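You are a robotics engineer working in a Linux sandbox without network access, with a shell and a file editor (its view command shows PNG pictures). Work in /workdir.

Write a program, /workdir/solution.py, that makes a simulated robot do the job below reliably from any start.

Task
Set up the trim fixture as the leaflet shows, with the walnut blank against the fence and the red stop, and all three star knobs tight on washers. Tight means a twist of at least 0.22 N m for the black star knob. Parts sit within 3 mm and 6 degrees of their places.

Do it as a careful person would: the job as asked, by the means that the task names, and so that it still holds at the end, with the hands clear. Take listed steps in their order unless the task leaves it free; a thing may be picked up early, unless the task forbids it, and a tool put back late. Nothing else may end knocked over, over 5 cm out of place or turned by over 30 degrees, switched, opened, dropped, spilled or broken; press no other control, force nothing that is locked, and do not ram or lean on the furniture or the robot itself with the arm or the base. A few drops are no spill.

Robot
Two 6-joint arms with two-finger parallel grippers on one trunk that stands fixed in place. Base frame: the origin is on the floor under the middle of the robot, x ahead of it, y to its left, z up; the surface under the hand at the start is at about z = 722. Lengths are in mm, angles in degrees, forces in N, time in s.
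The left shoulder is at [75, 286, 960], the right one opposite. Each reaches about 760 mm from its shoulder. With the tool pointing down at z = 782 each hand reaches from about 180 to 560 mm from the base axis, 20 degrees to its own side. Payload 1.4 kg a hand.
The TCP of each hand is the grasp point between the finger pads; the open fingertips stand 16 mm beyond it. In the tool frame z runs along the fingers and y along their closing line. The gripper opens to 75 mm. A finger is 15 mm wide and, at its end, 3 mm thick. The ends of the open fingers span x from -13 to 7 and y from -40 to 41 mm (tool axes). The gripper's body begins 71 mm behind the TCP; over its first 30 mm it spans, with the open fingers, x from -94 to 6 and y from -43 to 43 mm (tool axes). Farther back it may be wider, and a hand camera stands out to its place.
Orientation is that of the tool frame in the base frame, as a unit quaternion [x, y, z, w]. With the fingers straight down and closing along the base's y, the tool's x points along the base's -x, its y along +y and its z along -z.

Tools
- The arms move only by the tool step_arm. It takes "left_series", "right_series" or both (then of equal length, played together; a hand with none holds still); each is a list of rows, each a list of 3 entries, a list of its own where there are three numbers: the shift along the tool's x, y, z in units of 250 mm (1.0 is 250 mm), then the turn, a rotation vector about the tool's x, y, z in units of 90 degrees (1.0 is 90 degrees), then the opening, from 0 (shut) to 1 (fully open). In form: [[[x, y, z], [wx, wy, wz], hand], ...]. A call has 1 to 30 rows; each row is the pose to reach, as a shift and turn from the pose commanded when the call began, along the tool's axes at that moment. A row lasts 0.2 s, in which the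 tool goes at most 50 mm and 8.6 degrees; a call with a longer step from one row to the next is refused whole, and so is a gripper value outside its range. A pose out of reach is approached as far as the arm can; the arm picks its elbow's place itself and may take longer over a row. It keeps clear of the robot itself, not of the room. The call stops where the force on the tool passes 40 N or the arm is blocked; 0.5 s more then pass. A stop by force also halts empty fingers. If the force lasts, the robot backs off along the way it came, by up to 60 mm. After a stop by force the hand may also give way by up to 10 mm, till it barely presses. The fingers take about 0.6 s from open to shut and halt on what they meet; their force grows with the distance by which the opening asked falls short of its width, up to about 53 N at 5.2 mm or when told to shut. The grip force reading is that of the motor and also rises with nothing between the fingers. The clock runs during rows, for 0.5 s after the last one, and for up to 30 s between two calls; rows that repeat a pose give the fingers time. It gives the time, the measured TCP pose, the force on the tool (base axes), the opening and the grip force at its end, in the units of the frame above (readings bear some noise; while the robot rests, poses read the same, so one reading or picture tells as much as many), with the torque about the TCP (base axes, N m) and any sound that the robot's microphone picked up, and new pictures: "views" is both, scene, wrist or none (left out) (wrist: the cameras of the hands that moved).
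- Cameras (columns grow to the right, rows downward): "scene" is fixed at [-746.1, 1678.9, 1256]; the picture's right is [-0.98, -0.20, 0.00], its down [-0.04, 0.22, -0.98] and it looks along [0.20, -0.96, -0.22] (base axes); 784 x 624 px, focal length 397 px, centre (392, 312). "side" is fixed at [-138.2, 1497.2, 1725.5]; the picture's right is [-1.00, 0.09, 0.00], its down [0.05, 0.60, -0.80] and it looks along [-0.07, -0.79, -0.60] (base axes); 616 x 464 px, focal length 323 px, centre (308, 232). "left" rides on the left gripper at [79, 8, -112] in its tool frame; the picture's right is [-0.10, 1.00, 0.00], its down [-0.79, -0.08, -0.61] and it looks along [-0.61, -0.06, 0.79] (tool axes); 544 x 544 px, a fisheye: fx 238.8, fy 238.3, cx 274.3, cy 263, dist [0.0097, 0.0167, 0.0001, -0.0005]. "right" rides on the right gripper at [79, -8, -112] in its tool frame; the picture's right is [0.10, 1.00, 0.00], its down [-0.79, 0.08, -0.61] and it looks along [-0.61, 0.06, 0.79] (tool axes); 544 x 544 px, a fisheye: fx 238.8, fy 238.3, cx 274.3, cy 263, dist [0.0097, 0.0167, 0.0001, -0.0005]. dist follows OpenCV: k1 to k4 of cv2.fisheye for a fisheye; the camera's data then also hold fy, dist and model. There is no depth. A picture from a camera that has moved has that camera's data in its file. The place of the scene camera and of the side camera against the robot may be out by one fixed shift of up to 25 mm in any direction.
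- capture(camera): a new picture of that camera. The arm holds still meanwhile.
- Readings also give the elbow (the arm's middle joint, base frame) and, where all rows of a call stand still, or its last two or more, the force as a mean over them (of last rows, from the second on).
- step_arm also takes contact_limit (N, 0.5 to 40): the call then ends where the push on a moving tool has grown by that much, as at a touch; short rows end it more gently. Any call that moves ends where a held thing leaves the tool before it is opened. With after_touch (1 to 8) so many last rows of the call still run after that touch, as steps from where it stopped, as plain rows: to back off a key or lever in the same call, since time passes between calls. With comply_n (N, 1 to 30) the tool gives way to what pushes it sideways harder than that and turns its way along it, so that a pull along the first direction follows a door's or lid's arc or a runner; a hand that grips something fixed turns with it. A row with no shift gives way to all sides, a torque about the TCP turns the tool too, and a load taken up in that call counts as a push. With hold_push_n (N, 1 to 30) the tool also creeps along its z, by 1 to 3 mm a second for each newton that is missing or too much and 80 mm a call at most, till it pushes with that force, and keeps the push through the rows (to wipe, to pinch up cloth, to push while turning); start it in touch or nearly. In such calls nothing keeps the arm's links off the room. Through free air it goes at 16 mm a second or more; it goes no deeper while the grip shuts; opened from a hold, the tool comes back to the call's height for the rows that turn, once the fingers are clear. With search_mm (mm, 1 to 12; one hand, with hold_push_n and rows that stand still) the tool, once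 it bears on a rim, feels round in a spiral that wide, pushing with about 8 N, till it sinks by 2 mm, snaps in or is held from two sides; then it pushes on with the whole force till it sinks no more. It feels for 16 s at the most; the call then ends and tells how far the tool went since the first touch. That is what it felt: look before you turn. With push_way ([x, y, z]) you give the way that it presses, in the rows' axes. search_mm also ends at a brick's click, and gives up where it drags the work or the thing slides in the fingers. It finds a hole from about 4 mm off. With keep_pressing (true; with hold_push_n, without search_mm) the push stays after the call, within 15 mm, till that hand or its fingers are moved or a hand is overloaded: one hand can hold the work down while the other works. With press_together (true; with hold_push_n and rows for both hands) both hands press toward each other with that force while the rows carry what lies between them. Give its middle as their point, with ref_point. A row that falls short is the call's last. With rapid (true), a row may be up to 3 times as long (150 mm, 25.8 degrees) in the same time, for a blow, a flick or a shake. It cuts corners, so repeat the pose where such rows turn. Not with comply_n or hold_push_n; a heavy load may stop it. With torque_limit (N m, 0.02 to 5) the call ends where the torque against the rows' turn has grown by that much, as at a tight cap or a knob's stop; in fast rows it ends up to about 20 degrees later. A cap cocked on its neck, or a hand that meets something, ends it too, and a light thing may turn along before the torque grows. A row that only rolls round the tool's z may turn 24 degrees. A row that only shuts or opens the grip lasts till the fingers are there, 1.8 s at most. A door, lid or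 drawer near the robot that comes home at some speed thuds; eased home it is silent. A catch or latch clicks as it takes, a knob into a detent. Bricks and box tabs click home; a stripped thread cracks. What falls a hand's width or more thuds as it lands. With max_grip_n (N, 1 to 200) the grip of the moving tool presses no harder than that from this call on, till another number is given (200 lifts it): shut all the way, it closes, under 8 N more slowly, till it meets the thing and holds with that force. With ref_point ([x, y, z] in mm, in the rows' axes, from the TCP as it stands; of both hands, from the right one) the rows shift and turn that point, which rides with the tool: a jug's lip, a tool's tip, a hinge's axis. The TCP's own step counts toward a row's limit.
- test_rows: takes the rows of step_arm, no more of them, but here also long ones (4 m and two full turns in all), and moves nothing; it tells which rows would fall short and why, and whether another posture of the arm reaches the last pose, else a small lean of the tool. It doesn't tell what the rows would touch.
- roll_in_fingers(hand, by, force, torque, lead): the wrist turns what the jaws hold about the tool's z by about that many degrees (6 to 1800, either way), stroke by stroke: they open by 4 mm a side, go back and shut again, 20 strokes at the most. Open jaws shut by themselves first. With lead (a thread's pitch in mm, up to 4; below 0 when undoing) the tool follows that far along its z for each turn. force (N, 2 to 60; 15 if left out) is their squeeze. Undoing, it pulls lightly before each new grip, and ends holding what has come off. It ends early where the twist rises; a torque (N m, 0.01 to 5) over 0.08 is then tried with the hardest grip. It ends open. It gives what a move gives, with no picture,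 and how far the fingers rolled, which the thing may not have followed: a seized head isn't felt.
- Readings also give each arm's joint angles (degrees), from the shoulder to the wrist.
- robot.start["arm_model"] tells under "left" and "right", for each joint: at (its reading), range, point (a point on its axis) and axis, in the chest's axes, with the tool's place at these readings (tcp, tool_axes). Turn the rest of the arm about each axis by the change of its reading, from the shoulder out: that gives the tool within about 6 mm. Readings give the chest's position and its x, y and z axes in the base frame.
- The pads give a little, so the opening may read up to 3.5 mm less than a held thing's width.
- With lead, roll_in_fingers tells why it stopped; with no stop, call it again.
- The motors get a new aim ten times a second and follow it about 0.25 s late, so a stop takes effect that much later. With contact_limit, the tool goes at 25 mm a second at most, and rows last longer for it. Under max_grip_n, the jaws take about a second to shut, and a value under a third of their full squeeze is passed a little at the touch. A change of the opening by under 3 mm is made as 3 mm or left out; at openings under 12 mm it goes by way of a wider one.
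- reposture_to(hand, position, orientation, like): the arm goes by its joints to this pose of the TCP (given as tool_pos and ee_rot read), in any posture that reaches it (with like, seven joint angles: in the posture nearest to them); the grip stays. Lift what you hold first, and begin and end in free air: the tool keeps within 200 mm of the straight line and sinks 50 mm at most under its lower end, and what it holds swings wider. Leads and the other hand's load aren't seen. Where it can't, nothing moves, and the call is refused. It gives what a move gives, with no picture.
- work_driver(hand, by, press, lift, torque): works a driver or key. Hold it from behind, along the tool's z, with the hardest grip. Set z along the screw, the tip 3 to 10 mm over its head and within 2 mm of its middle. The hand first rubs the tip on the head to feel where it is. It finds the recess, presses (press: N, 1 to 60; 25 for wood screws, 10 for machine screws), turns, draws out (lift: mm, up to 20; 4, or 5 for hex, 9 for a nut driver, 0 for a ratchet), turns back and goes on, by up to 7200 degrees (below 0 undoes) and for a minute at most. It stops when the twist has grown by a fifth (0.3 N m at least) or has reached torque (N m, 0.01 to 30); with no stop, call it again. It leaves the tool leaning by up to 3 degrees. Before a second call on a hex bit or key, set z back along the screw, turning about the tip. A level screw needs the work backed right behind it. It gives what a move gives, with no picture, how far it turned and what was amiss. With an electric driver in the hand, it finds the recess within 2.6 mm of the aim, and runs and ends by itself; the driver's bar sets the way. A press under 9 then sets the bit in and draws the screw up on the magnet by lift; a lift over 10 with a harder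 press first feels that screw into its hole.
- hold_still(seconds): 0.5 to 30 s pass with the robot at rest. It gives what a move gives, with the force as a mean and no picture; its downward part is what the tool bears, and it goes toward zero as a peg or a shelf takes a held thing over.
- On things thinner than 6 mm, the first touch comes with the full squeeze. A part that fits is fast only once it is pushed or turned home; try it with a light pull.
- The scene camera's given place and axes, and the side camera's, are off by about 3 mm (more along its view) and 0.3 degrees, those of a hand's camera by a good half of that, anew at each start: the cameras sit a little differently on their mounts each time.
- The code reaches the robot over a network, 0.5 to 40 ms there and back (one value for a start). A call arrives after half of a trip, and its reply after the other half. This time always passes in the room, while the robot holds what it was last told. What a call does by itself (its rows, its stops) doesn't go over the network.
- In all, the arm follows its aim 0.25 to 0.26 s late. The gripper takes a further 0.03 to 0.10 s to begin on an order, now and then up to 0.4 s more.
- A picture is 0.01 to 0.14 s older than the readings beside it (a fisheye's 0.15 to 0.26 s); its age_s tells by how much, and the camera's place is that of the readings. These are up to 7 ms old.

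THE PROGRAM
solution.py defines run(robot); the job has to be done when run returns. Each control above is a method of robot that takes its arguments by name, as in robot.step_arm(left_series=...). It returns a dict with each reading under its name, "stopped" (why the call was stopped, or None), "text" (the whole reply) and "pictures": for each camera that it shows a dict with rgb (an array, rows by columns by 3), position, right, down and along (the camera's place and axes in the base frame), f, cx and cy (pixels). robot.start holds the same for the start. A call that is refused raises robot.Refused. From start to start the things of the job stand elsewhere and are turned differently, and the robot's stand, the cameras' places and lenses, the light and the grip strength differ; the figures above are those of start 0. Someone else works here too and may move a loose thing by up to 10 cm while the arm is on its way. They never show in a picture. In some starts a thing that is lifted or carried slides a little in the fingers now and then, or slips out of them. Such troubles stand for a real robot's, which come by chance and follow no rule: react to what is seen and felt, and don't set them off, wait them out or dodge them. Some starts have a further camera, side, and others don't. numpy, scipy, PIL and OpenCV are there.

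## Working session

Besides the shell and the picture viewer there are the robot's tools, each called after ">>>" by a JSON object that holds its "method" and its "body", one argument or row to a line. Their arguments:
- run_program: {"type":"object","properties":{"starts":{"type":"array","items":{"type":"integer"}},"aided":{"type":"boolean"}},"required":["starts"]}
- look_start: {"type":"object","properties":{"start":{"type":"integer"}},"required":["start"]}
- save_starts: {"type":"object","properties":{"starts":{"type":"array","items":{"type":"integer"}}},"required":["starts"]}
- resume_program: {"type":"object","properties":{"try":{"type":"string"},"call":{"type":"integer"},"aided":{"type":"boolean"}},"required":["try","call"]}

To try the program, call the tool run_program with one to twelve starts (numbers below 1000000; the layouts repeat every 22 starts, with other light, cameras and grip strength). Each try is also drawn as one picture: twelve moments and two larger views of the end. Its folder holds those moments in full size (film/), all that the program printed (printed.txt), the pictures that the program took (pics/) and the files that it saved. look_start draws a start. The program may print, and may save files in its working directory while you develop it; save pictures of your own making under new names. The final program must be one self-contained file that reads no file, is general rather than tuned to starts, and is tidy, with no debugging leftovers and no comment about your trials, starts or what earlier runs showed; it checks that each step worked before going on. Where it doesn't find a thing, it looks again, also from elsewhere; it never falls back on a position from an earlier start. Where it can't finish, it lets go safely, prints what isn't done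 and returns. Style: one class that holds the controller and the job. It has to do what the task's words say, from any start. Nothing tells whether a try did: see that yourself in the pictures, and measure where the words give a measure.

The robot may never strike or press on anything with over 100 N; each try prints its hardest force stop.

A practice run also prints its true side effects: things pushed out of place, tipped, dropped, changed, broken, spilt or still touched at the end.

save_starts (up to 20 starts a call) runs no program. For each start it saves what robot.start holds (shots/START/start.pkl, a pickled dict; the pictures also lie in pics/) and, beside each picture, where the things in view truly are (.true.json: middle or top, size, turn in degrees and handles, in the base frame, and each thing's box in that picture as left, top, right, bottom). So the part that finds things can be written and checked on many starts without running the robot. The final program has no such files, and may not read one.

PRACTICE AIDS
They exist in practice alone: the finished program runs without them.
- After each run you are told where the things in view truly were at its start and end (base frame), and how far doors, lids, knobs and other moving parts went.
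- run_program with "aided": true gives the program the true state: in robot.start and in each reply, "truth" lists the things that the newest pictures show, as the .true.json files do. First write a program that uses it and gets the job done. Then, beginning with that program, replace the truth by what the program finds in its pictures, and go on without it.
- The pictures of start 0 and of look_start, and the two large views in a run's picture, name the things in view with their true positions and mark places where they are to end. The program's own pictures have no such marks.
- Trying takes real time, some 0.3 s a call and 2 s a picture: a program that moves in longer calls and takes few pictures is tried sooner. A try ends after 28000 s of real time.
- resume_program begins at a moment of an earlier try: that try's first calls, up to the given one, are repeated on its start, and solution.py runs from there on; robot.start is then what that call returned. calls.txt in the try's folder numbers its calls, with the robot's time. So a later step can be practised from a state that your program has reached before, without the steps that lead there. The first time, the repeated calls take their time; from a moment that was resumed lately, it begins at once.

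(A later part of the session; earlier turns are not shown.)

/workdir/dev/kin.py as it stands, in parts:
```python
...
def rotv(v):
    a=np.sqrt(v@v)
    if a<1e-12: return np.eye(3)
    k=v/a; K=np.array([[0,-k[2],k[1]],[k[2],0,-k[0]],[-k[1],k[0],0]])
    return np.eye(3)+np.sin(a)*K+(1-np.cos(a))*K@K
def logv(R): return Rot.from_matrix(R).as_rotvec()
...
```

>>> {"method": "run_program", "body": {
  "starts": [0,5],
  "aided": true
}}

```text
start 0: the program ran to its end; ended at 241 s after 110 calls; force stops 0; side effects: none; picture: runs/007_start0/film.png
truly, at the start (base frame, mm): brass dowel pin middle [460.0, -183.0, 759.0], turned -90.0 degrees; brass dowel pin middle [460.0, -227.0, 759.0], turned -90.0 degrees; beech fence bar middle [545.0, 345.0, 749.0], turned 0.0 degrees; red stop block middle [631.0, -106.0, 742.0], turned -156.0 degrees; walnut edging blank middle [600.0, 418.0, 744.0], turned -178.0 degrees; yellow featherboard middle [592.0, 501.0, 742.0], turned -158.0 degrees; thick steel washer middle [460.0, -122.0, 743.0], turned -90.0 degrees; thick steel washer middle [515.0, -122.0, 743.0], turned -90.0 degrees; thick steel washer middle [570.0, -122.0, 743.0], turned -90.0 degrees; black star knob middle [443.0, -48.0, 746.0], turned -74.0 degrees; black star knob middle [530.0, -195.0, 746.0], turned 0.0 degrees; black star knob middle [558.0, -314.0, 734.0], turned -119.0 degrees; studded fixture plate middle [510.0, 140.0, 759.0], turned -90.0 degrees; fixture parts board middle [545.0, 140.0, 735.0], turned -90.0 degrees
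truly, at the end (base frame, mm): brass dowel pin middle [460.0, -183.0, 759.0], turned -90.0 degrees; brass dowel pin middle [460.0, -227.0, 759.0], turned -90.0 degrees; beech fence bar middle [545.0, 345.0, 749.0], turned 0.0 degrees; red stop block middle [631.0, -106.0, 742.0], turned -156.0 degrees; walnut edging blank middle [600.0, 418.0, 744.0], turned -178.0 degrees; yellow featherboard middle [592.0, 501.0, 742.0], turned -158.0 degrees; thick steel washer middle [460.0, -122.0, 743.0], turned -90.0 degrees; thick steel washer middle [515.0, -122.0, 743.0], turned -90.0 degrees; thick steel washer middle [570.0, -122.0, 743.0], turned -90.0 degrees; black star knob middle [443.0, -48.0, 746.0], turned -74.0 degrees; black star knob middle [530.0, -195.0, 746.0], turned 0.0 degrees; black star knob middle [558.0, -314.0, 734.0], turned -119.0 degrees; studded fixture plate middle [510.0, 140.0, 759.0], turned -90.0 degrees; fixture parts board middle [545.0, 140.0, 735.0], turned -90.0 degrees
.08  0.59  0.59] F [-4.1, -2.6, 0.0] [0.02, -0.03, -0.05] None t 210.2 2.01
hyst right cmd [453.2 -72.9 824.3] err [-2.2 -0.4 -9.7] [-0.3  1.6  0.5] dq [-0.18  1.84 -0.97  0.72 -0.81 -0.51] F [3.1, 1.8, -0.3] [0.05, 0.09, 0.03] None t 212.3 2.14
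rand right cmd [ 552.2 -229.9  867.8] err [-0.4  3.4  5.6] [ 1.  -0.8  1.1] dq [ 0.16 -1.63  1.78 -1.37 -1.   -0.92] F [-5.9, -1.6, -1.0] [0.04, 0.01, 0.03] None t 215.6 3.11
rand right cmd [439.4  84.7 835.1] err [ 2.  -0.6 10.7] [ 0.3 -0.8 -1. ] dq [-0.11 -1.19 -0.12  0.54  0.69  0.79] F [0.2, 0.2, 0.5] [-0.03, 0.0, -0.03] None t 218.9 3.75
rand right cmd [ 494.6 -114.1  831.2] err [ -1.8  -2.2 -10.8] [-1.5  1.4 -0.7] dq [ 0.22  1.69 -0.77  0.55  1.1   0.71] F [3.2, 1.2, -0.9] [-0.07, 0.04, -0.04] None t 221.7 3.23
rand right cmd [ 571.7 -233.8  886.2] err [-11.    2.2 -19.6] [-0.1  3.3  1.3] dq [ 0.27  1.51  1.02  0.94 -0.65 -0.87] F [-0.8, -0.3, -1.6] [0.02, 0.04, 0.08] None t 224.2 3.38
rand right cmd [432.1 -61.3 865.1] err [-2.  -0.9 -8.6] [-0.4  1.6  0.5] dq [-0.24  1.39 -0.43  0.54 -0.83 -0.47] F [2.7, 1.6, -0.8] [-0.02, 0.03, 0.02] None t 226.6 3.11
rand right cmd [ 489.6 -214.8  877.5] err [-0.3  1.6  4.5] [ 0.5 -0.9  0.7] dq [ 0.09 -1.29  1.2  -0.87 -0.48 -0.58] F [-5.2, -0.7, -1.0] [0.01, -0.03, 0.03] None t 228.7 2.66
rand right cmd [ 438.8 -214.6  859.1] err [-2.3  2.  -7.8] [-0.5  1.3  1. ] dq [ 0.52  1.48 -0.58  0.47  0.22 -0.46] F [3.6, 0.0, -0.5] [0.0, 0.07, 0.04] None t 230.5 2.48
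rand right cmd [ 470.5 -105.6  816.4] err [-5.8 -0.5  3.6] [ 0.5  0.7 -0.6] dq [-0.02 -1.13  1.2   0.46 -0.71  0.69] F [-4.2, -1.7, 0.4] [0.01, 0.09, -0.02] None t 232.2 2.29
rand right cmd [ 481.4 -168.6  843. ] err [1.8 0.2 5.6] [-0.3 -1.3 -0.5] dq [ 0.15 -1.27  0.94 -0.78  0.72  0.72] F [-5.7, -1.1, 0.1] [0.0, -0.05, -0.04] None t 234.0 2.47
hyst right cmd [ 481.4 -168.6  843. ] err [ 1.7 -0.3  4.1] [-0.4 -1.3 -0.3] dq [ 0.15 -1.47  1.54 -1.28  0.82  0.52] F [-4.9, -2.2, -1.5] [-0.02, -0.03, -0.03] None t 236.1 2.02
hyst right cmd [ 481.4 -168.6  843. ] err [ -4.2  -0.6 -10.3] [0.3 2.1 0.3] dq [-0.15  1.83 -0.66  0.72 -0.78 -0.48] F [5.0, 1.0, -0.9] [-0.02, 0.0, 0.04] None t 238.1 2.05
 right cmd [ 481.4 -168.6  880. ] err [21.2  6.7 -9.5] [ 2.3 -5.2  0.3] dq [-0.15 -0.92  2.89 -6.4  -0.68 -0.48] F [-3.9, -1.5, -1.5] [0.12, -0.24, -0.04] None t 239.0 0.58
 right cmd [ 350. -300.  950.] err [0.8 3.4 0.1] [ 0.3  0.5 -0.3] dq [ 0.29  0.67 -0.76  0.6  -0.4   0.7 ] F [2.5, 0.6, 1.3] [0.02, 0.03, -0.01] None t 240.8 1.59

start 5: the program ran to its end; ended at 241 s after 110 calls; force stops 0; side effects: none; picture: runs/007_start5/film.png
truly, at the start (base frame, mm): brass dowel pin middle [460.0, -283.0, 759.0], turned -90.0 degrees; brass dowel pin middle [460.0, -327.0, 759.0], turned -90.0 degrees; beech fence bar middle [545.0, 245.0, 749.0], turned 0.0 degrees; red stop block middle [606.0, -156.0, 742.0], turned 84.0 degrees; walnut edging blank middle [545.0, 305.0, 744.0], turned 0.0 degrees; yellow featherboard middle [630.0, 413.0, 742.0], turned -59.0 degrees; thick steel washer middle [460.0, -222.0, 743.0], turned -90.0 degrees; thick steel washer middle [515.0, -222.0, 743.0], turned -90.0 degrees; thick steel washer middle [570.0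, -222.0, 743.0], turned -90.0 degrees; black star knob middle [365.0, -151.0, 739.0], turned 80.0 degrees; black star knob middle [532.0, -315.0, 746.0], turned -86.0 degrees; black star knob middle [642.0, -278.0, 746.0], turned 6.0 degrees; studded fixture plate middle [510.0, 40.0, 759.0], turned -90.0 degrees; fixture parts board middle [545.0, 40.0, 735.0], turned -90.0 degrees
truly, at the end (base frame, mm): brass dowel pin middle [460.0, -283.0, 759.0], turned -90.0 degrees; brass dowel pin middle [460.0, -327.0, 759.0], turned -90.0 degrees; beech fence bar middle [545.0, 245.0, 749.0], turned 0.0 degrees; red stop block middle [606.0, -156.0, 742.0], turned 84.0 degrees; walnut edging blank middle [545.0, 305.0, 744.0], turned 0.0 degrees; yellow featherboard middle [630.0, 413.0, 742.0], turned -59.0 degrees; thick steel washer middle [460.0, -222.0, 743.0], turned -90.0 degrees; thick steel washer middle [515.0, -222.0, 743.0], turned -90.0 degrees; thick steel washer middle [570.0, -222.0, 743.0], turned -90.0 degrees; black star knob middle [365.0, -151.0, 739.0], turned 80.0 degrees; black star knob middle [532.0, -315.0, 746.0], turned -86.0 degrees; black star knob middle [642.0, -278.0, 746.0], turned 6.0 degrees; studded fixture plate middle [510.0, 40.0, 759.0], turned -90.0 degrees; fixture parts board middle [545.0, 40.0, 735.0], turned -90.0 degrees
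8 -0.82  0.81  0.59] F [-4.0, -0.3, 0.2] [-0.01, -0.04, -0.05] None t 207.4 2.01
hyst right cmd [ 464.2 -214.   822. ] err [-1.9 -0.3 -7.7] [0.1 1.4 0.6] dq [-0.1   1.46 -0.52  0.38 -0.69 -0.61] F [3.0, 0.2, -0.6] [0.0, 0.05, 0.03] None t 209.5 2.34
rand right cmd [ 463.3 -276.2  839.3] err [-6.  -0.9 -9.9] [-0.7  1.2 -0.6] dq [ 0.22  0.7   1.35 -0.88  0.78  0.71] F [-1.2, 0.5, -0.4] [-0.04, -0.04, -0.03] None t 212.6 3.25
rand right cmd [ 476.  -108.2  860. ] err [-0.5  1.5  5.7] [ 0.7 -0.4  0.5] dq [ 0.03 -1.01  0.44 -0.16 -0.53 -0.34] F [-3.6, -1.6, 0.1] [0.04, 0.01, 0.06] None t 215.7 3.32
rand right cmd [ 508.1 -310.9  859.6] err [ -2.3  -2.5 -10.8] [-1.   1.8 -0.6] dq [ 0.1   1.66 -0.54  0.36  1.09  0.67] F [4.2, -0.5, -0.7] [-0.04, 0.01, -0.04] None t 219.0 3.38
rand right cmd [ 599.5 -261.4  887.2] err [ 1.3 -1.7  8.1] [ 0.6 -1.1  0.5] dq [-0.32 -1.67  1.61 -1.07 -0.76 -0.69] F [-2.0, -1.1, -0.1] [0.01, 0.0, 0.07] None t 222.8 3.55
rand right cmd [ 592.9 -257.6  840. ] err [ -3.3  -2.3 -12.8] [-0.   1.9  0.6] dq [-0.28  1.77 -0.7   0.68 -0.59 -0.66] F [4.7, 0.2, -0.6] [0.03, 0.07, 0.03] None t 224.9 2.85
rand right cmd [490.7 -57.6 826.3] err [ 1.1 -0.3  6. ] [-0.  -0.9 -0.9] dq [ 0.09 -1.27  1.1  -0.68  0.71  0.77] F [-4.4, -3.1, 0.0] [0.02, -0.04, -0.04] None t 227.2 2.86
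rand right cmd [488.5 -86.2 895.4] err [-2.8  4.1 -8.2] [-0.1  1.4  1.1] dq [ 0.32  1.34 -0.66  0.46 -0.84 -0.59] F [3.8, 2.2, 1.1] [0.02, 0.04, 0.03] None t 229.4 2.86
rand right cmd [477.9 -35.9 874.9] err [  0.9  -6.4 -11.2] [-1.   1.2 -1.6] dq [-0.52  1.47 -0.23  0.43  0.54  0.83] F [3.3, 2.1, 1.0] [-0.04, 0.0, -0.06] None t 231.3 2.54
rand right cmd [ 437.5 -341.1  888.8] err [ 3.2 -2.7 -4.4] [-0.7  0.1  0.5] dq [ 0.02  1.07 -0.68 -0.34  0.68 -0.49] F [3.6, -1.0, 0.0] [-0.09, 0.01, 0.0] None t 234.1 3.3
hyst right cmd [ 437.5 -341.1  888.8] err [-2.5 -0.8  2.9] [-0.8 -0.5 -0.7] dq [ 0.12 -1.33  1.22 -0.44  0.78  0.71] F [-3.6, 1.3, -1.0] [-0.06, -0.01, -0.02] None t 236.1 2.37
hyst right cmd [ 437.5 -341.1  888.8] err [-0.8  0.4 -4.8] [1.1 1.  0.4] dq [-0.28  1.27 -0.68  0.66 -0.92 -0.69] F [3.3, -0.3, -0.8] [0.05, 0.06, -0.01] None t 238.3 2.03
 right cmd [ 437.5 -341.1  880. ] err [-0.4  0.2 -2.7] [1.  0.8 0.3] dq [-0.28  0.81 -0.61  0.56 -0.82 -0.49] F [3.2, -1.6, 0.2] [0.03, 0.01, 0.0] None t 239.2 0.76
 right cmd [ 350. -300.  950.] err [ 5.7 -3.2 -1.2] [-0.7 -0.5 -1.4] dq [-0.39  0.86 -0.84 -0.52  0.7   1.01] F [2.3, -0.2, 1.0] [-0.04, -0.03, -0.01] None t 241.2 1.54
```

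```bash
cd /workdir; ls -la --time-style=full-iso runs/007_start0 runs/00[78]_start5 | grep -E "log|solution|printed"
```

```text
-rw-r--r-- 1 agent agent 82764868 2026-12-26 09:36:58.954339533 +0000 log.pkl
-rw-r--r-- 1 agent agent    16089 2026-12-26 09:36:58.800571596 +0000 printed.txt
-rw-r--r-- 1 agent agent     1692 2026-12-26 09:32:20.627323792 +0000 solution.py
-rw-r--r-- 1 agent agent 82762692 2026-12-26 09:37:00.886339614 +0000 log.pkl
-rw-r--r-- 1 agent agent    16088 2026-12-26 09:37:00.839013424 +0000 printed.txt
-rw-r--r-- 1 agent agent     1692 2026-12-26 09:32:21.223082298 +0000 solution.py
```

```bash
cd /workdir/dev; cat > vis.py <<'E'
import numpy as np, cv2
from kin import *
def view_of(pic):
    R=np.array([pic['right'],pic['down'],pic['along']],float).T
    u,_,vt=np.linalg.svd(R)
    return dict(rgb=pic['rgb'],p=np.array(pic['position'],float),R=u@vt,f=np.array([pic['f'],pic.get('fy',pic['f'])]),c=np.array([pic['cx'],pic['cy']]),k=np.array(pic['dist']))
def project(v,X):
    P=(np.asarray(X,float)-v['p'])@v['R']
    r=np.hypot(P[...,0],P[...,1])+1e-9; t=np.arctan2(r,P[...,2]); t2=t*t; k=v['k']
    d=t*(1+t2*(k[0]+t2*(k[1]+t2*(k[2]+t2*k[3]))))
    return P[...,:2]*(d/r)[...,None]*v['f']+v['c']
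def rays(v,uv):
    m=(np.asarray(uv,float)-v['c'])/v['f']; d=np.hypot(m[...,0],m[...,1])+1e-9; t=d.copy(); k=v['k']
    for _ in range(8):
        t2=t*t; t=d/(1+t2*(k[0]+t2*(k[1]+t2*(k[2]+t2*k[3]))))
    return np.concatenate([m*(np.sin(t)/d)[...,None],np.cos(t)[...,None]],-1)@v['R'].T
def onplane(v,uv,z):
    d=rays(v,uv); return v['p']+d*((z-v['p'][2])/d[...,2])[...,None]
def seg(a,b,step=4):
    a=np.array(a,float);b=np.array(b,float);n=max(2,int(np.linalg.norm(b-a)/step)); return a+(b-a)*np.linspace(0,1,n)[:,None]
def rect(x0,x1,y0,y1,z):
    c=[(x0,y0,z),(x1,y0,z),(x1,y1,z),(x0,y1,z)]; return [seg(c[i],c[(i+1)%4]) for i in range(4)]
def draw(v,lines,s=2,col=(255,0,255),im=None):
    if im is None: im=cv2.resize(np.ascontiguousarray(v['rgb']),None,fx=s,fy=s,interpolation=cv2.INTER_CUBIC)
    for L in lines:
        uv=(project(v,L)+0.5)*s-0.5
        cv2.polylines(im,[np.round(uv*16).astype(np.int32)],False,col,1,cv2.LINE_AA,4)
    return im
def ortho(v,x0,x1,y0,y1,z,res=0.5):
    X,Y=np.meshgrid(np.arange(x1,x0,-res),np.arange(y1,y0,-res),indexing='ij')
    uv=project(v,np.stack([X,Y,np.full_like(X,z)],-1)).astype(np.float32)
    return cv2.remap(np.ascontiguousarray(v['rgb']),uv[...,0],uv[...,1],cv2.INTER_CUBIC)
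def save(ims,cols,f='/tmp/a.png'):
    h=max(i.shape[0] for i in ims);w=max(i.shape[1] for i in ims);rows=(len(ims)+cols-1)//cols
    M=np.zeros((h*rows,w*cols,3),np.uint8)
    for k,i in enumerate(ims): M[(k//cols)*h:(k//cols)*h+i.shape[0],(k%cols)*w:(k%cols)*w+i.shape[1]]=i
    cv2.imwrite(f,M[...,::-1])
E
cat > t2.py <<'E'
from vis import *
import pickle
d=pickle.load(open('../runs/007_start0/log.pkl','rb'))
L=[l for l in d['log'] if l['rep']['pictures']]
Y0=140
ims=[]
for l in L[0:6]+L[44:50]:
    v=view_of(l['rep']['pictures'][l['h']])
    ims.append(draw(v,rect(385,705,Y0-400,Y0+400,734)+rect(440,580,Y0-150,Y0+150,746),1)[::-1,::-1][100:])
save(ims,3)
print(d['log'][5]['rep']['truth'][:2])
E
python3 t2.py
```

```text
[{'name': 'brass dowel pin', 'centre': [460.0, -183.0, 759.0], 'size': [10.0, 10.0, 50.0], 'yaw': -90.0, 'tilt': 0, 'foot_top_z': [734.0, 784.0]}, {'name': 'brass dowel pin', 'centre': [460.0, -227.0, 759.0], 'size': [10.0, 10.0, 50.0], 'yaw': -90.0, 'tilt': 0, 'foot_top_z': [734.0, 784.0]}]
```

View /tmp/a.png

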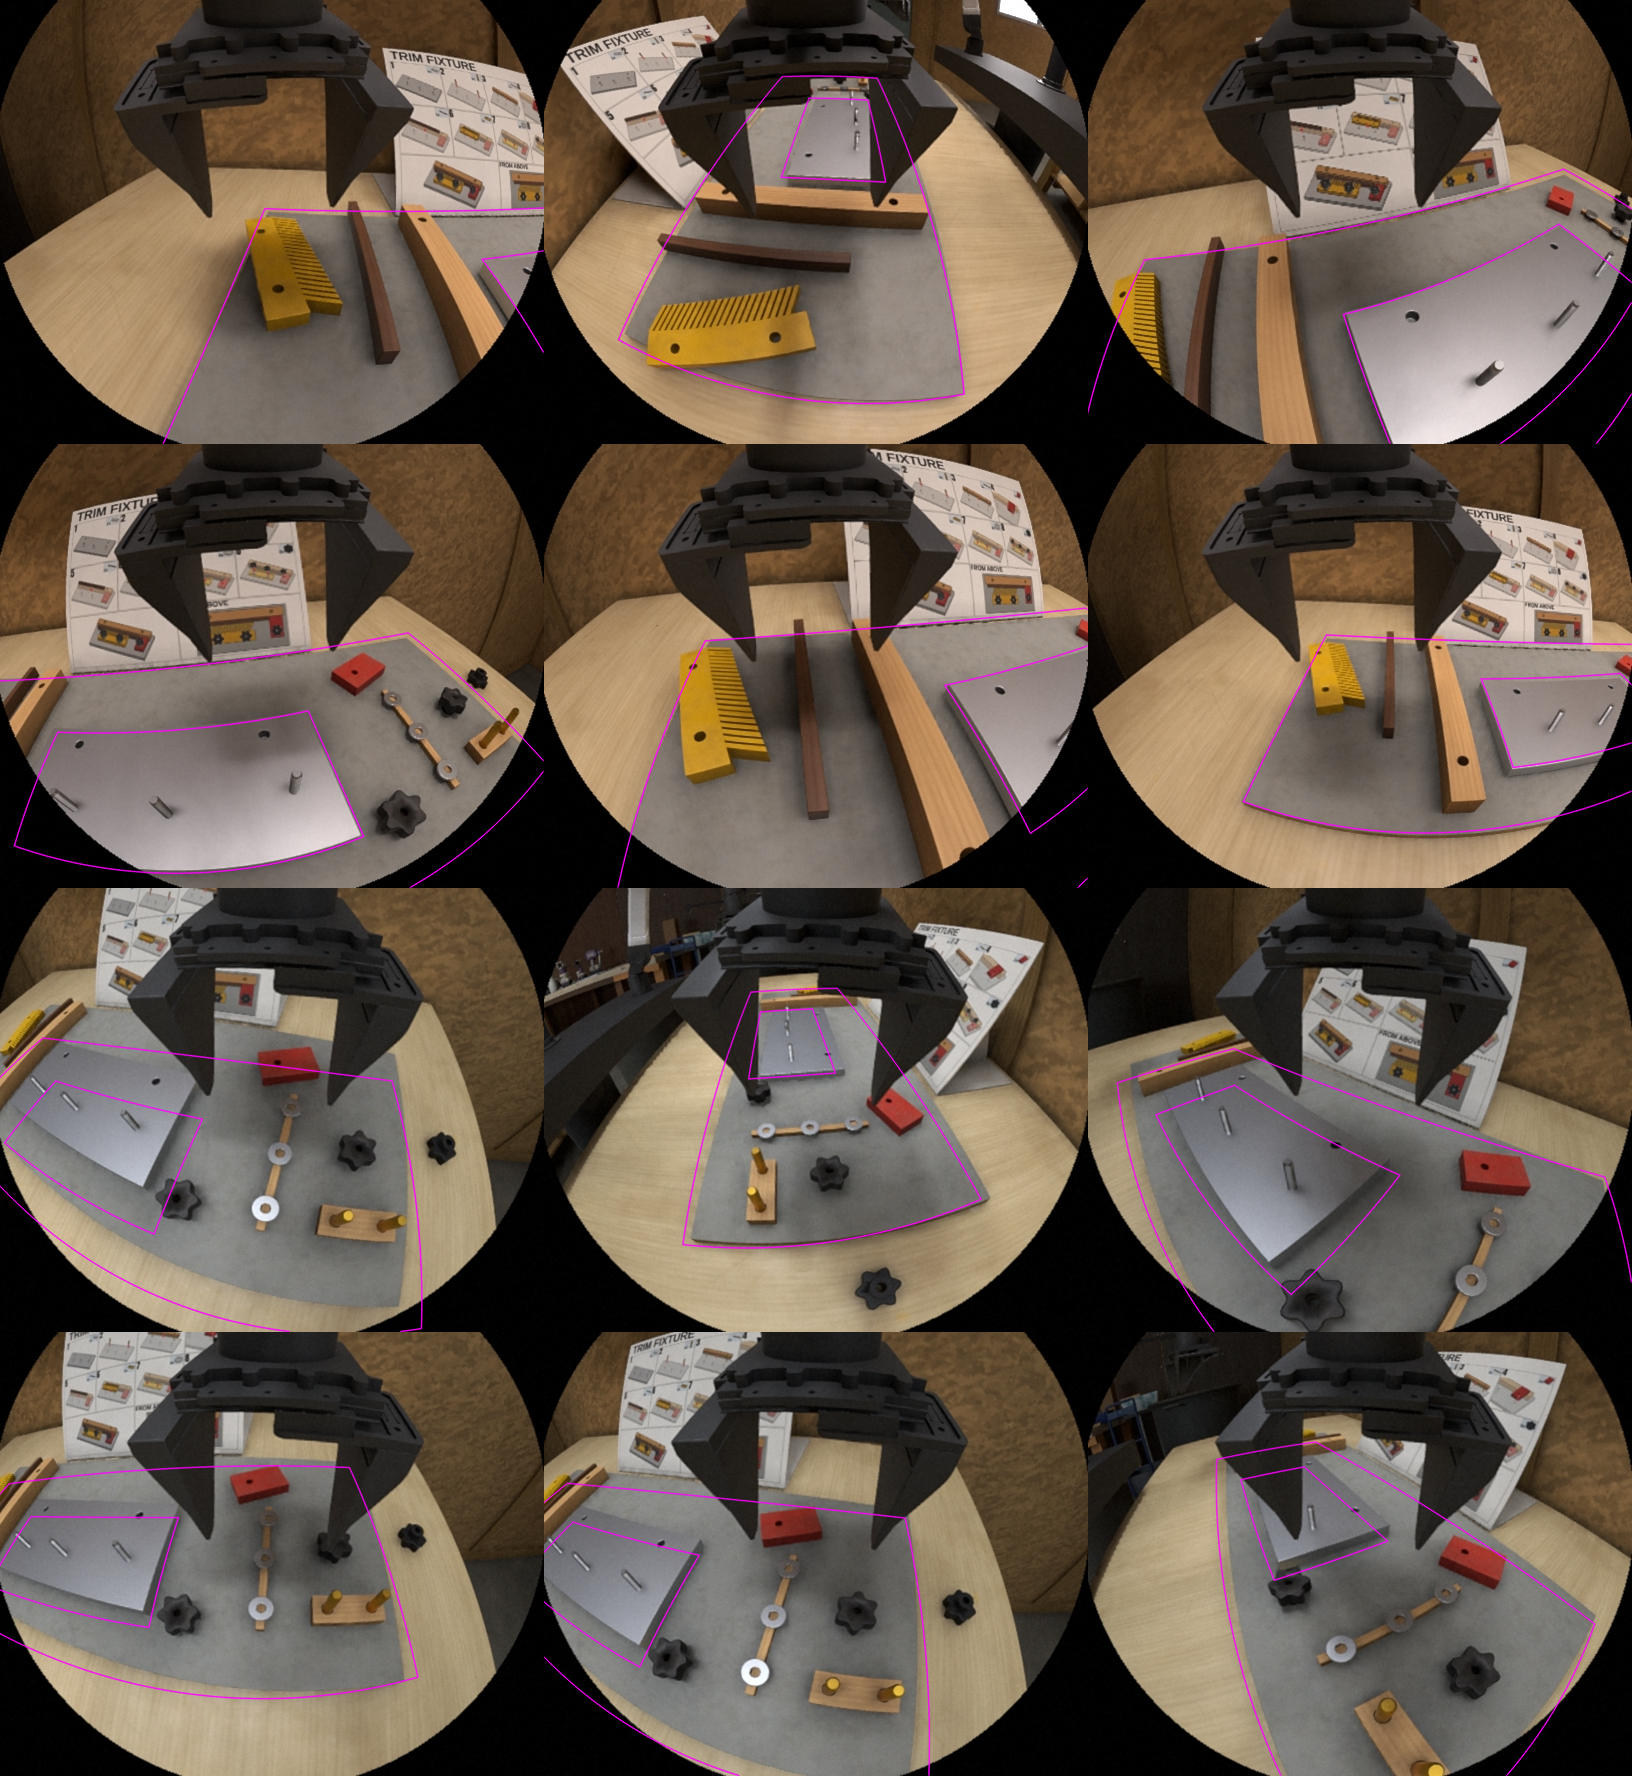

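```bash
cd /workdir/dev; cat > t3.py <<'E'
from vis import *
import pickle
from scipy.ndimage import map_coordinates
def prep(v):
    im=cv2.GaussianBlur(v['rgb'].astype(np.float32),(0,0),0.7)
    v['im']=im
    b=cv2.GaussianBlur(v['rgb'].astype(np.float32),(0,0),1.2)
    v['chroma']=(b[...,0]-b[...,2])/(b[...,0]+b[...,2]+10)
    dark=(b.max(-1)<62).astype(np.uint8)
    v['bad']=cv2.dilate(dark,np.ones((7,7),np.uint8))
def moved(v,d):
    w=dict(v); w['p']=v['p']+d[:3]; w['R']=rotv(d[3:]/200)@v['R']; return w
def samp(im,uv):
    return cv2.remap(im,uv[...,0].astype(np.float32),uv[...,1].astype(np.float32),cv2.INTER_LINEAR,borderMode=cv2.BORDER_REPLICATE)
def board_pts(Y0):
    X=[];N=[]
    for L,n in zip(rect(385,705,Y0-400,Y0+400,734),[(0,-1,0),(1,0,0),(0,1,0),(-1,0,0)]):
        X.append(L[1:-1:2]);N.append(np.tile(n,(len(X[-1]),1)))
    return np.vstack(X),np.vstack(N).astype(float)
def normals(v,X,N):
    T=np.cross(N,[0,0,1.]); uv=project(v,X); t=project(v,X+T*0.1)-uv; t/=np.linalg.norm(t,axis=1)[:,None]
    n=t[:,::-1]*[1,-1]; n*=np.sign(((project(v,X+N*0.1)-uv)*n).sum(1))[:,None]
    return uv,t,n
def jac(v,X,n):
    uv=project(v,X); return np.stack([((project(moved(v,e*0.01),X)-uv)*n).sum(1)/0.01 for e in np.eye(6)],1)
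def coarse(v0,Y0):
    X,N=board_pts(Y0); d=np.zeros(6); W=np.diag(1/np.array([8,8,8,15,15,15.])**2)
    for rng,sig in [(40,12),(30,8),(20,4),(12,2),(6,1),(4,0.7)]:
        v=moved(v0,d); uv,t,n=normals(v,X,N)
        ok=np.linalg.norm(uv-v['c'],axis=1)<268
        s=np.arange(-rng-3,rng+4)
        P=uv[ok,None]+n[ok,None]*s[None,:,None]
        c=samp(v['chroma'],P); bad=samp(v['bad'].astype(np.float32),P)
        g=(c[:,4:]-c[:,:-4])[:,1:-1]*(bad[:,3:-3]<0.1)*(c[:,:-6]<0.12)*(c[:,6:]<0.32)
        g=g*np.exp(-0.5*(s[3:-3]/rng)**2)
        k=g.argmax(1); good=g.max(1)>0.05; off=s[3:-3][k][good].astype(float)
        Jm=jac(v,X[ok][good],n[ok][good]); x=np.zeros(6)
        for it in range(8):
            r=off-Jm@x; w=1/(1+(r/(sig*(3 if it<3 else 1)))**2)**2/4
            x=np.linalg.solve(Jm.T@(Jm*w[:,None])+W,Jm.T@(w*off)-W@d)
        d=d+x
    return d,(np.abs(off-Jm@x)<1.5).sum()
if __name__=='__main__':
  for st,Y0 in ((0,140),(5,40)):
    D=pickle.load(open(f'../runs/007_start{st}/log.pkl','rb'))
    L=[l for l in D['log'] if l['rep']['pictures']]
    out=[]
    for i,l in enumerate(L):
        v=view_of(l['rep']['pictures'][l['h']]); prep(v)
        d,n=coarse(v,Y0); w=moved(v,d)
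        Rt=Rot.from_quat(l['rep'][l['h']+'_ee_rot']).as_matrix(); pt=np.array(l['rep'][l['h']+'_tool_pos'])
        dt=w['p']+rotv(d[3:]/200)@(pt-v['p'])-pt
        if i%4==0: print(st,i,l['h'],l['tag'],n,'tcp err',np.round(dt,1),'rot tool',np.round(np.degrees(Rt.T@d[3:]/200),1),l['rep'][l['h']+'_joint angles'])
        out.append(dict(h=l['h'],tag=l['tag'],v=view_of(l['rep']['pictures'][l['h']]),d=d,n=n,q=np.array(l['rep'][l['h']+'_joint angles'])[J],qc=l['qc'],tool=(pt,Rt),width=l['rep'][l['h']+'_width']))
    pickle.dump((D['start']['arm_model'],out),open(f'cal{st}.pkl','wb'))
E
python3 t3.py
```

```text
0 0 left rand 26 tcp err [ 1.2 -4.   0.8] rot tool [-1.5 -2.   0.7] [-22.9, 41.7, 0.0, 82.6, 25.1, 86.5, -6.6]
0 4 left rand 65 tcp err [0.7 2.8 1.3] rot tool [-0.1 -0.5 -1.6] [-12.3, 52.2, 0.0, 65.9, 40.4, 85.8, -11.2]
0 8 left rand 186 tcp err [-2.6  0.7  3. ] rot tool [ 0.2 -1.3 -1.3] [8.6, 35.7, 0.0, 78.6, 59.4, 91.3, 4.1]
0 12 left rand 94 tcp err [-1.4  0.9  3.4] rot tool [ 0.5 -1.2 -1.4] [-17.4, 38.2, 0.0, 86.8, 49.9, 90.0, -6.2]
0 16 left rand 112 tcp err [-2.9  1.1  3.9] rot tool [-0.1 -0.7 -1.2] [16.6, 30.8, 0.0, 96.1, 36.7, 90.2, -0.9]
0 20 left hyst 161 tcp err [1.1 0.6 2.9] rot tool [ 0.  -1.9 -1.2] [8.3, 45.2, 0.0, 75.4, 63.1, 90.7, 1.6]
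0 24 left rand 116 tcp err [-2.4  2.5  1.9] rot tool [-0.2 -0.7 -0.6] [32.5, 52.7, 0.0, 57.4, 40.1, 85.8, -7.4]
0 28 left rand 98 tcp err [0.4 1.8 1.6] rot tool [ 0.3 -0.4 -1.3] [-0.7, 52.5, 0.0, 63.3, 43.5, 86.8, -8.9]
0 32 left hyst 56 tcp err [-2.2 -3.8  1.2] rot tool [-2.2 -1.7 -0.6] [-25.5, 45.5, 0.0, 77.3, 47.8, 86.6, -14.3]
0 36 left rand 101 tcp err [-2.2  0.6  3.8] rot tool [ 0.1 -0.9 -0.7] [21.0, 36.5, 0.0, 91.7, 31.4, 91.5, 5.1]
0 40 left rand 71 tcp err [-2.5  0.1  0.5] rot tool [ 0.1 -0.5 -0.4] [37.8, 41.0, 0.0, 86.2, 21.9, 93.2, 4.9]
0 44 right rand 121 tcp err [-15.5 -11.   16.5] rot tool [-4.3  4.5 -2. ] [22.6, 65.2, 0.0, 27.8, 76.0, 92.7, 17.5]
0 48 right rand 81 tcp err [-9.4 24.4  0.1] rot tool [-7.   2.2 -7.5] [17.3, 55.4, 0.0, 50.7, 60.9, 92.8, 13.8]
0 52 right rand 95 tcp err [ -5.3 -14.5   3.8] rot tool [-4.3 -1.   2.4] [15.5, 62.4, 0.0, 34.2, 59.2, 84.4, -14.3]
0 56 right rand 100 tcp err [ -7.2 -21.   23.6] rot tool [-6.1 -0.2 -0.9] [17.5, 51.5, 0.0, 51.6, 71.1, 92.1, 16.3]
0 60 right rand 100 tcp err [-4.7 11.6 11.1] rot tool [-5.3 -3.  -0.4] [39.4, 54.0, 0.0, 52.9, 50.5, 93.1, 6.0]
0 64 right hyst 83 tcp err [-12.   -5.6  19.3] rot tool [-3.4 -1.3 -2.7] [25.3, 37.7, 0.0, 89.3, 36.3, 98.4, 26.1]
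0 68 right rand 176 tcp err [  0.6 -12.9  -2.3] rot tool [-5.5 -1.5 -0.8] [10.5, 34.8, 0.0, 89.0, 35.4, 84.3, -15.4]
0 72 right rand 168 tcp err [ -3.8 -14.4  -5. ] rot tool [-4.9  1.2  0.3] [12.4, 34.8, 0.0, 94.9, 23.6, 83.7, -13.6]
0 76 right hyst 160 tcp err [ -2.2 -12.5  -2.5] rot tool [-1.8  3.3 -3.2] [29.9, 46.2, 0.0, 77.0, 45.6, 88.1, -5.3]
0 80 right rand 129 tcp err [ -4.2 -10.4  -5.7] rot tool [-5.4  0.6  0.1] [6.3, 40.4, 0.0, 77.3, 35.8, 81.8, -13.7]
0 84 right rand 159 tcp err [ -5.5 -11.7  24.5] rot tool [-5.4  1.6 -2.2] [24.6, 48.2, 0.0, 72.1, 52.2, 91.8, 17.9]
5 0 left rand 29 tcp err [ 3.  -7.3  4.4] rot tool [-3.8 -3.2  5.3] [-11.7, 36.1, 0.0, 92.5, 21.0, 86.5, -6.5]
5 4 left rand 108 tcp err [-1.5 -0.7  6.1] rot tool [-0.7 -1.9  3.2] [-6.0, 15.7, 0.0, 110.3, 28.5, 89.0, -1.8]
5 8 left rand 85 tcp err [-1.2 -5.2 11.4] rot tool [ 0.8 -3.6  1.7] [14.5, 32.4, 0.0, 102.5, 15.5, 84.1, -10.6]
5 12 left rand 95 tcp err [-0.7 -3.5  5.3] rot tool [-1.  -2.4  2.7] [14.7, 31.1, 0.0, 85.3, 41.5, 94.3, 10.7]
5 16 left rand 104 tcp err [ 0.1 -0.1  5. ] rot tool [-1.9 -1.5  2.8] [17.8, 54.8, 0.0, 57.9, 41.3, 81.0, -17.9]
5 20 left hyst 159 tcp err [ 3.  -0.2  6.1] rot tool [-2.8 -0.9  3.3] [8.4, 58.0, 0.0, 47.9, 58.3, 73.0, -48.6]
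5 24 left rand 87 tcp err [-0.9 -1.8  6.1] rot tool [-0.6 -2.   2.9] [19.4, 25.6, 0.0, 106.5, 20.8, 99.4, 17.1]
5 28 left rand 90 tcp err [ 0.3 -3.4  1.1] rot tool [-1.2 -1.6  2.5] [44.2, 55.1, 0.0, 45.8, 59.9, 87.2, -5.6]
5 32 left hyst 145 tcp err [0.8 0.8 3. ] rot tool [-0.8 -1.5  2.7] [-10.0, 47.7, 0.0, 66.2, 72.4, 90.3, -14.1]
5 36 left rand 172 tcp err [ 3.3 -3.1  2.2] rot tool [-1.1 -2.   3.1] [14.8, 62.5, 0.0, 33.6, 82.3, 89.5, -4.7]
5 40 left rand 140 tcp err [ 1.5 -0.1  1.2] rot tool [-1.2 -1.8  2. ] [11.1, 49.3, 0.0, 71.0, 60.9, 90.6, 0.6]
5 44 right rand 122 tcp err [-3.4  3.1  4.5] rot tool [ 0.3 -0.7 -1.2] [11.5, 50.7, 0.0, 55.6, 63.9, 92.8, 17.3]
5 48 right rand 34 tcp err [  3.8 -10.7  18.9] rot tool [-1.2 -4.7  7.3] [24.0, 42.0, 0.0, 82.5, 26.0, 91.5, 4.2]
5 52 right rand 68 tcp err [ 0.7  0.2 -0.1] rot tool [ 1.1 -0.7 -0.7] [5.9, 51.5, 0.0, 61.6, 56.3, 93.6, 14.0]
5 56 right rand 185 tcp err [0.1 0.4 2.7] rot tool [ 1.3 -1.5 -1.2] [24.5, 56.5, 0.0, 47.2, 79.8, 89.9, -8.1]
5 60 right rand 134 tcp err [-6.6 -0.8 12.5] rot tool [-5.7 -0.6 -2.8] [5.3, 53.1, 0.0, 52.0, 50.9, 84.4, -14.2]
5 64 right hyst 226 tcp err [-2.4 -2.2  5.1] rot tool [ 2.3 -0.5 -0.8] [12.3, 49.3, 0.0, 56.1, 70.8, 88.6, -35.6]
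5 68 right rand 81 tcp err [-8.7  0.3  0.4] rot tool [-0.8 -0.1 -0.3] [-4.3, 23.6, 0.0, 115.7, 17.2, 89.1, 0.0]
5 72 right rand 145 tcp err [-1.9  1.2  2.5] rot tool [ 0.9 -1.6 -1.6] [27.0, 72.2, 0.0, 21.6, 80.5, 89.6, 3.7]
5 76 right hyst 138 tcp err [-9.4 -4.3 17.4] rot tool [-3.7 -1.4 -0.9] [12.0, 33.8, 0.0, 98.9, 31.4, 90.9, 4.5]
5 80 right rand 103 tcp err [0.5 0.3 0.8] rot tool [ 0.9 -0.5 -1.5] [4.1, 60.3, 0.0, 33.3, 65.8, 93.4, 10.9]
5 84 right rand 135 tcp err [-4.4 -0.9  2.1] rot tool [ 1.3 -0.6 -0.3] [32.8, 39.8, 0.0, 78.2, 38.2, 97.2, 14.5]
```

```bash
cd /workdir/dev; cat > edges.py <<'E'
import numpy as np, cv2
from types import SimpleNamespace as NS
from kin import rotv, logv
from vis import project, rays, view_of, save, onplane, ortho

def circle(r,n=24,at=(0,0)):
    a=np.arange(n)*2*np.pi/n
    return np.c_[np.cos(a),np.sin(a)]*r+at
def oblong(x0,x1,y0,y1): return np.array([(x0,y0),(x1,y0),(x1,y1),(x0,y1)],float)
def loop(poly,z,step=3):
    X=[];T=[];W=[]
    for a,b in zip(poly,np.roll(poly,-1,0)):
        L=np.linalg.norm(b-a); n=max(1,int(L/step)); u=(np.arange(n)+.5)/n
        X.append(np.c_[a+np.outer(u,b-a),np.full(n,z)]);T.append(np.tile(np.r_[(b-a)/L,0],(n,1)));W.append(np.full(n,L/n))
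    return np.vstack(X),np.vstack(T)*np.concatenate(W)[:,None]
def ring(r,z,at=(0,0),n=16):
    c=circle(1,n); return np.c_[c*r+at,np.full(n,z)],np.c_[-c[:,1],c[:,0],np.zeros(n)]*2*np.pi*r/n
def post(x,y,z0,z1,step=3):
    n=max(1,int((z1-z0)/step)); z=z0+(np.arange(n)+.5)/n*(z1-z0)
    return np.c_[np.full(n,x),np.full(n,y),z],np.tile([0,0,(z1-z0)/n],(n,1))
def prism(poly,z0,z1):
    d=np.roll(poly,-1,0)-poly; n=np.c_[d[:,1],-d[:,0]]; n/=np.linalg.norm(n,axis=1)[:,None]
    return np.vstack([np.c_[n,np.zeros(len(n)),(n*poly).sum(1)],[0,0,1,z1],[0,0,-1,-z0]])
def blocked(eye,X,planes,grow):
    room=planes[:,3]+grow-planes[:,:3]@eye; rate=(X-eye)@planes[:,:3].T
    t=room/np.where(np.abs(rate)<1e-9,1e-9,rate)
    enter=np.where(rate<0,t,0).max(1); leave=np.where(rate>=0,t,1).min(1)
    return enter<np.minimum(leave,1)
def prep(v):
    v['log']=np.log(cv2.GaussianBlur(v['rgb'].astype(np.float32),(0,0),0.6)+25)
    return v
def samp(im,uv):
    return cv2.remap(im,uv[...,0].astype(np.float32),uv[...,1].astype(np.float32),cv2.INTER_LINEAR,borderMode=cv2.BORDER_REPLICATE)
def find_edges(v,X,T,reach,hint=None,K=4,g0=0.03):
    uv=project(v,X); t=(project(v,X+T*0.01)-uv)*100; size=np.linalg.norm(t,axis=1)+1e-9; t/=size[:,None]
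    n=np.c_[-t[:,1],t[:,0]]
    s=np.arange(-reach-2,reach+3.)
    P=uv[:,None]+n[:,None]*s[None,:,None]
    c=sum(samp(v['log'],P+k*t[:,None]) for k in (-1.3,0,1.3))/3
    g=(c[:,2:]-c[:,:-2])/2
    m=np.sqrt((g*g).mean(-1)+3*g.var(-1))
    if hint is not None:
        has=np.abs(hint).sum(1)>0
        m[has]=np.maximum(0,np.einsum('nsc,nc->ns',g[has],hint[has]))
    m=m*(samp(v['free'],P[:,1:-1])>0.99)
    a,b,d=m[:,:-2],m[:,1:-1],m[:,2:]
    peak=np.where((b>a)&(b>=d)&(a>0)&(d>0),b,0)
    order=np.argsort(-peak,1)[:,:K]; take=lambda z:np.take_along_axis(z,order,1)
    a,b,d,peak=take(a),take(b),take(d),take(peak)
    off=s[2:-2][order]+np.clip(0.5*(a-d)/np.minimum(a-2*b+d,-1e-9),-.5,.5)
    w=peak**2/(peak**2+g0**2)*(peak>0.35*g0)
    return NS(uv=uv,n=n,off=off,w=w,share=np.minimum(1,size/4))
def pixel_jac(v,X,n,pivot):
    uv=project(v,X); G=np.stack([((project(v,X+e*0.01)-uv)*n).sum(1)*100 for e in np.eye(3)],1)
    return np.c_[G,np.cross(X-pivot,G)]
def agree(E,pred,sig):
    r=E.off-pred[...,None]
    return (E.w/(1+(r/sig)**2)**2)
def irls(E,Jm,x,info,x0,sigs,noise=0.8):
    for sig in sigs:
        a=agree(E,Jm@x,sig); k=a.argmax(1)[:,None]
        w=np.take_along_axis(a,k,1)[:,0]*E.share/noise**2; y=np.take_along_axis(E.off,k,1)[:,0]
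        H=Jm.T@(Jm*w[:,None])
        x=np.linalg.solve(H+info,Jm.T@(w*y)+info@x0)
    score=(agree(E,Jm@x,sigs[-1]).max(1)*E.share).sum()
    return x,H,score
E
cat > t4.py <<'E'
from edges import *
from vis import draw
from kin import *
import pickle,sys,time
G=dict(pz=746.,holes=[(555,100),(555,-100)],hr=5.5,studs=[(487,85),(487,-10),(497,-115)],sr=4.)
def model(Y0,eye,G,detail=True):
    parts=[]
    B=oblong(385,705,Y0-400,Y0+400); P=oblong(440,580,Y0-150,Y0+150)
    parts.append(loop(B,734,5)); nb=len(parts[0][0])
    parts+= [loop(P,G['pz']),loop(P,734)]
    if detail:
        for x,y in G['holes']: parts.append(ring(G['hr'],G['pz'],(x,Y0+y)))
        for x,y in G['studs']:
            c=np.array([x,Y0+y]); d=eye[:2]-c; D=np.linalg.norm(d); a=np.arctan2(d[1],d[0]); b=np.arccos(min(1,G['sr']/D))
            for s in (1,-1): parts.append(post(*(c+G['sr']*np.array([np.cos(a+s*b),np.sin(a+s*b)])),G['pz']+2,781))
    X=np.vstack([p[0] for p in parts]);T=np.vstack([p[1] for p in parts]); hint=np.zeros((len(X),3),np.float32); hint[:nb]=np.array([1,0,-1])*0.8
    ok=~blocked(eye,X,prism(P,734,G['pz']),-0.3)
    return X,T,hint,ok
def free_mask(v):
    b=cv2.GaussianBlur(v['rgb'].astype(np.float32),(0,0),1.2).max(-1)
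    u,w=np.meshgrid(np.arange(544),np.arange(544))
    m=np.zeros((544,544),np.uint8)
    for poly in ([(216,222),(205,228),(120,330),(200,440),(200,544),(340,544),(340,440),(432,330),(342,222),(328,228),(328,335),(212,335)],):
        cv2.fillPoly(m,[np.array(poly)],1)
    m=cv2.dilate(m,np.ones((13,13),np.uint8))&cv2.dilate((b<75).astype(np.uint8),np.ones((5,5),np.uint8))
    v['free']=((m==0)&(np.hypot(u-v['c'][0],w-v['c'][1])<262)&(u>2)&(u<541)&(w>2)&(w<541)).astype(np.float32)
def shifted(v0,x,pivot):
    w=dict(v0); R=rotv(x[3:]); w['p']=pivot+x[:3]+R@(v0['p']-pivot); w['R']=R@v0['R']; return w
def locate(v0,pivot,Y0,x0,cov,G,detail=True,rng=np.random.default_rng(0)):
    info=np.linalg.inv(cov); x=x0.copy(); C=cov
    for it in range(4):
        v=shifted(v0,x,pivot); X,T,hint,ok=model(Y0,v['p'],G,detail)
        ok&=samp(v['free'],project(v,X)[None])[0]>0.5
        X,T,hint=X[ok],T[ok],hint[ok]
        E=find_edges(v,X,T,1,hint); Jm=-pixel_jac(v,X,E.n,pivot+x[:3])
        sd=np.sqrt(np.einsum('ni,ij,nj->n',Jm,C,Jm)); reach=int(np.clip(2.5*np.percentile(sd,80),4,50))
        E=find_edges(v,X,T,reach,hint)
        if reach>5:
            sig=reach/5; sub=slice(None,None,2); Es=NS(off=E.off[sub],w=E.w[sub])
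            S=rng.multivariate_normal(np.zeros(6),C,1500); S[0]=0
            sc=(agree(Es,S@Jm[sub].T,sig).max(-1)*E.share[sub]*(1+2*(hint[sub,0]>0))).sum(1)
            res=[irls(E,Jm,S[k],info,x0-x,np.geomspace(sig*1.5,1.5,8)) for k in np.argsort(-sc)[:12]]
            d,H,score=max(res,key=lambda r:r[2]-0.5*(x+r[0]-x0)@info@(x+r[0]-x0))
            C=C/9
        else:
            d,H,score=irls(E,Jm,np.zeros(6),info,x0-x,[2,1.5,1,1,.8,.8]); C=C/9
        x=np.r_[x[:3]+d[:3],logv(rotv(d[3:])@rotv(x[3:]))]
    return x,H,score,E.share.sum()
if __name__=='__main__':
  np.set_printoptions(suppress=True,linewidth=200)
  for st,Y0 in ((0,140),(5,40)):
    am,out=pickle.load(open(f'cal{st}.pkl','rb'))
    t=time.time()
    for i,o in enumerate(out):
        v=prep(dict(o['v'])); free_mask(v)
        cov=np.diag(np.r_[[7]*3,[np.radians(3)]*3]**2)
        x,H,sc,n=locate(v,o['tool'][0],Y0,np.zeros(6),cov,G,False)
        o.update(x=x,H=H,sc=sc,nn=n)
        if i%5==0: print(st,i,o['h'],int(sc),int(n),np.round(x[:3],1),np.round(np.degrees(o['tool'][1].T@x[3:]),1),np.round(o['q']))
    print(time.time()-t)
    pickle.dump((am,out),open(f'cal{st}.pkl','wb'))
E
python3 t4.py
```

```text
0 0 left 53 138 [-5.2  4.7 -0.9] [ 1.1 -2.1 -1.5] [-23.  42.  83.  25.  86.  -7.]
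0 5 left 123 280 [-2.8 -1.8  0.4] [ 0.1 -1.8 -0.6] [-20.  20. 104.  30.  86.  -6.]
0 10 left 234 432 [-3.8  1.6  1. ] [ 0.5 -1.6 -0.9] [ 8. 36. 79. 59. 90.  3.]
0 15 left 172 404 [-2.7  0.3 -3.3] [ 1.7 -1.4 -0.7] [ 35.  49.  66.  47. 103.  38.]
0 20 left 220 418 [-0.   6.4 -1.2] [ 0.1 -2.7 -1.1] [ 8. 45. 75. 63. 91.  2.]
0 25 left 55 110 [-2.6  1.2  0.9] [ 1.3 -0.6 -1.3] [-25.  41.  84.  32.  99.  20.]
0 30 left 103 223 [-1.6  2.7  0.6] [-0.3 -2.  -1.5] [-26.  43.  79.  46.  88. -13.]
0 35 left 169 336 [-5.2  3.4 -5.8] [-2.1 -1.8 -0.9] [ 17.  37.  93.  41.  79. -46.]
0 40 left 134 313 [-2.3  4.5 -3.5] [ 0.8 -1.5 -0.6] [38. 41. 86. 22. 93.  5.]
0 45 right 133 252 [-5.5 -2.1 -1.6] [-2.1  0.5 -1.7] [ 10.  45.  62.  67.  73. -66.]
0 50 right 170 334 [ -3.6 -11.8  -5.1] [-1.1  2.4 -4.2] [25. 47. 58. 48. 94. 10.]
0 55 right 72 105 [-7.2  1.9 -0.8] [ 2.6  1.9 -4.7] [  9.  48.  71.  60. 111.  85.]
0 60 right 160 383 [  0.  -16.3  -8.2] [ 0.7  3.8 -2.9] [39. 54. 53. 50. 93.  6.]
0 65 right 139 311 [ -5.6 -10.4  -6.2] [ 0.6  3.5 -3.6] [25. 41. 87. 38. 97. 25.]
0 70 right 155 393 [ 0.2 -9.3 -9.4] [ 0.8  4.1 -3.6] [37. 52. 53. 53. 94.  9.]
0 75 right 151 331 [  0.  -10.7  -2.5] [ 0.   2.5 -3. ] [30. 43. 79. 44. 90. -4.]
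0 80 right 114 231 [-8.9 -2.  -6.5] [-1.6  1.3 -3.2] [  6.  40.  77.  36.  82. -14.]
0 85 right 153 309 [-1.4 -4.3  1.6] [-0.2  1.2 -2.9] [17. 60. 44. 79. 90.  6.]
9.85894227027893
5 0 left 53 171 [-7.5  3.   1.9] [-0.6 -3.6  2.5] [-12.  36.  92.  21.  86.  -6.]
5 5 left 208 432 [-0.1 -3.6  0.4] [-0.5 -3.5  2.9] [21. 40. 70. 63. 92. 16.]
5 10 left 153 394 [0.1 0.3 0.2] [-0.7 -1.6  2.8] [ 14.  32. 103.  15.  83. -10.]
5 15 left 73 196 [-15.9   0.2  13.3] [-0.2 -1.9  2.6] [-13.  40.  78.  45.  91.   4.]
5 20 left 145 278 [0.8 1.4 6.7] [-3.2 -1.   3.4] [  8.  58.  48.  58.  73. -49.]
5 25 left 186 348 [ 2.2 -3.3  2.3] [-2.9 -0.5  2.4] [ 29.  42.  80.  46.  79. -46.]
5 30 left 135 305 [-0.9  2.8 -4.9] [-1.1 -3.6  2.7] [-10.  45.  68.  71.  91. -14.]
5 35 left 112 226 [ 1. -1.  3.] [-2.1  0.5  3.2] [-15.  60.  41.  79.  66. -92.]
5 40 left 185 403 [ 0.4  5.4 -3.1] [-1.  -2.4  2.1] [11. 49. 71. 61. 91.  1.]
5 45 right 113 291 [-7.6 -0.1  1.6] [ 1.9 -1.4 -0.9] [  2.  68.  25.  78.  87. -24.]
5 50 right 163 428 [-5.8 -1.8 -3.8] [-0.1 -1.3 -0.9] [42. 51. 54. 50. 98. 18.]
5 55 right 143 319 [-6.9 -3.8 -1.3] [ 2.2  0.2 -0.8] [ 13.  33.  92.  35.  79. -27.]
5 60 right 108 235 [-9.3  1.1  4.1] [ 1.8 -0.9 -0.7] [  5.  53.  52.  51.  84. -14.]
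5 65 right 164 282 [-3.4 -1.5  1.4] [ 1.2 -0.2 -1.4] [ 12.  53.  53.  72.  87. -37.]
5 70 right 199 433 [-5.6 -0.9 -2.3] [ 2.2 -1.4 -0.6] [30. 38. 81. 38. 93.  6.]
5 75 right 135 343 [-3.2  0.6  0.9] [ 1.8 -1.8 -1. ] [ 12.  32. 100.  30.  92.   6.]
5 80 right 105 178 [-7.7 -2.1  0.8] [-0.1 -2.1 -1.9] [ 4. 60. 33. 66. 93. 11.]
5 85 right 103 170 [-5.4 -0.5 -2.5] [-0.3 -2.6 -1.2] [-9. 32. 85. 60. 93. 33.]
9.136603832244873
```

```bash
cd /workdir/dev; cat > t5.py <<'E'
from t4 import *
am,out=pickle.load(open('cal0.pkl','rb'))
ims=[]
for i in (20,10):
    o=out[i]; v=shifted(o['v'],o['x'],o['tool'][0]); print(v['p'])
    im=ortho(v,420,600,-30,310,746,0.4)
    for x in range(420,600,20): cv2.line(im,(0,int((600-x)/.4)),(8,int((600-x)/.4)),(255,0,0)); cv2.putText(im,str(x),(10,int((600-x)/.4)),0,.4,(255,0,0))
    for y in range(-20,310,20): cv2.line(im,(int((310-y)/.4),0),(int((310-y)/.4),8),(255,0,0)); cv2.putText(im,str(y-140),(int((310-y)/.4),20),0,.4,(255,0,0))
    ims.append(im)
save(ims,1)
E
python3 t5.py
```

```text
[369.14695355 264.82647139 948.20706329]
[363.39374087 258.88960474 985.69476934]
```

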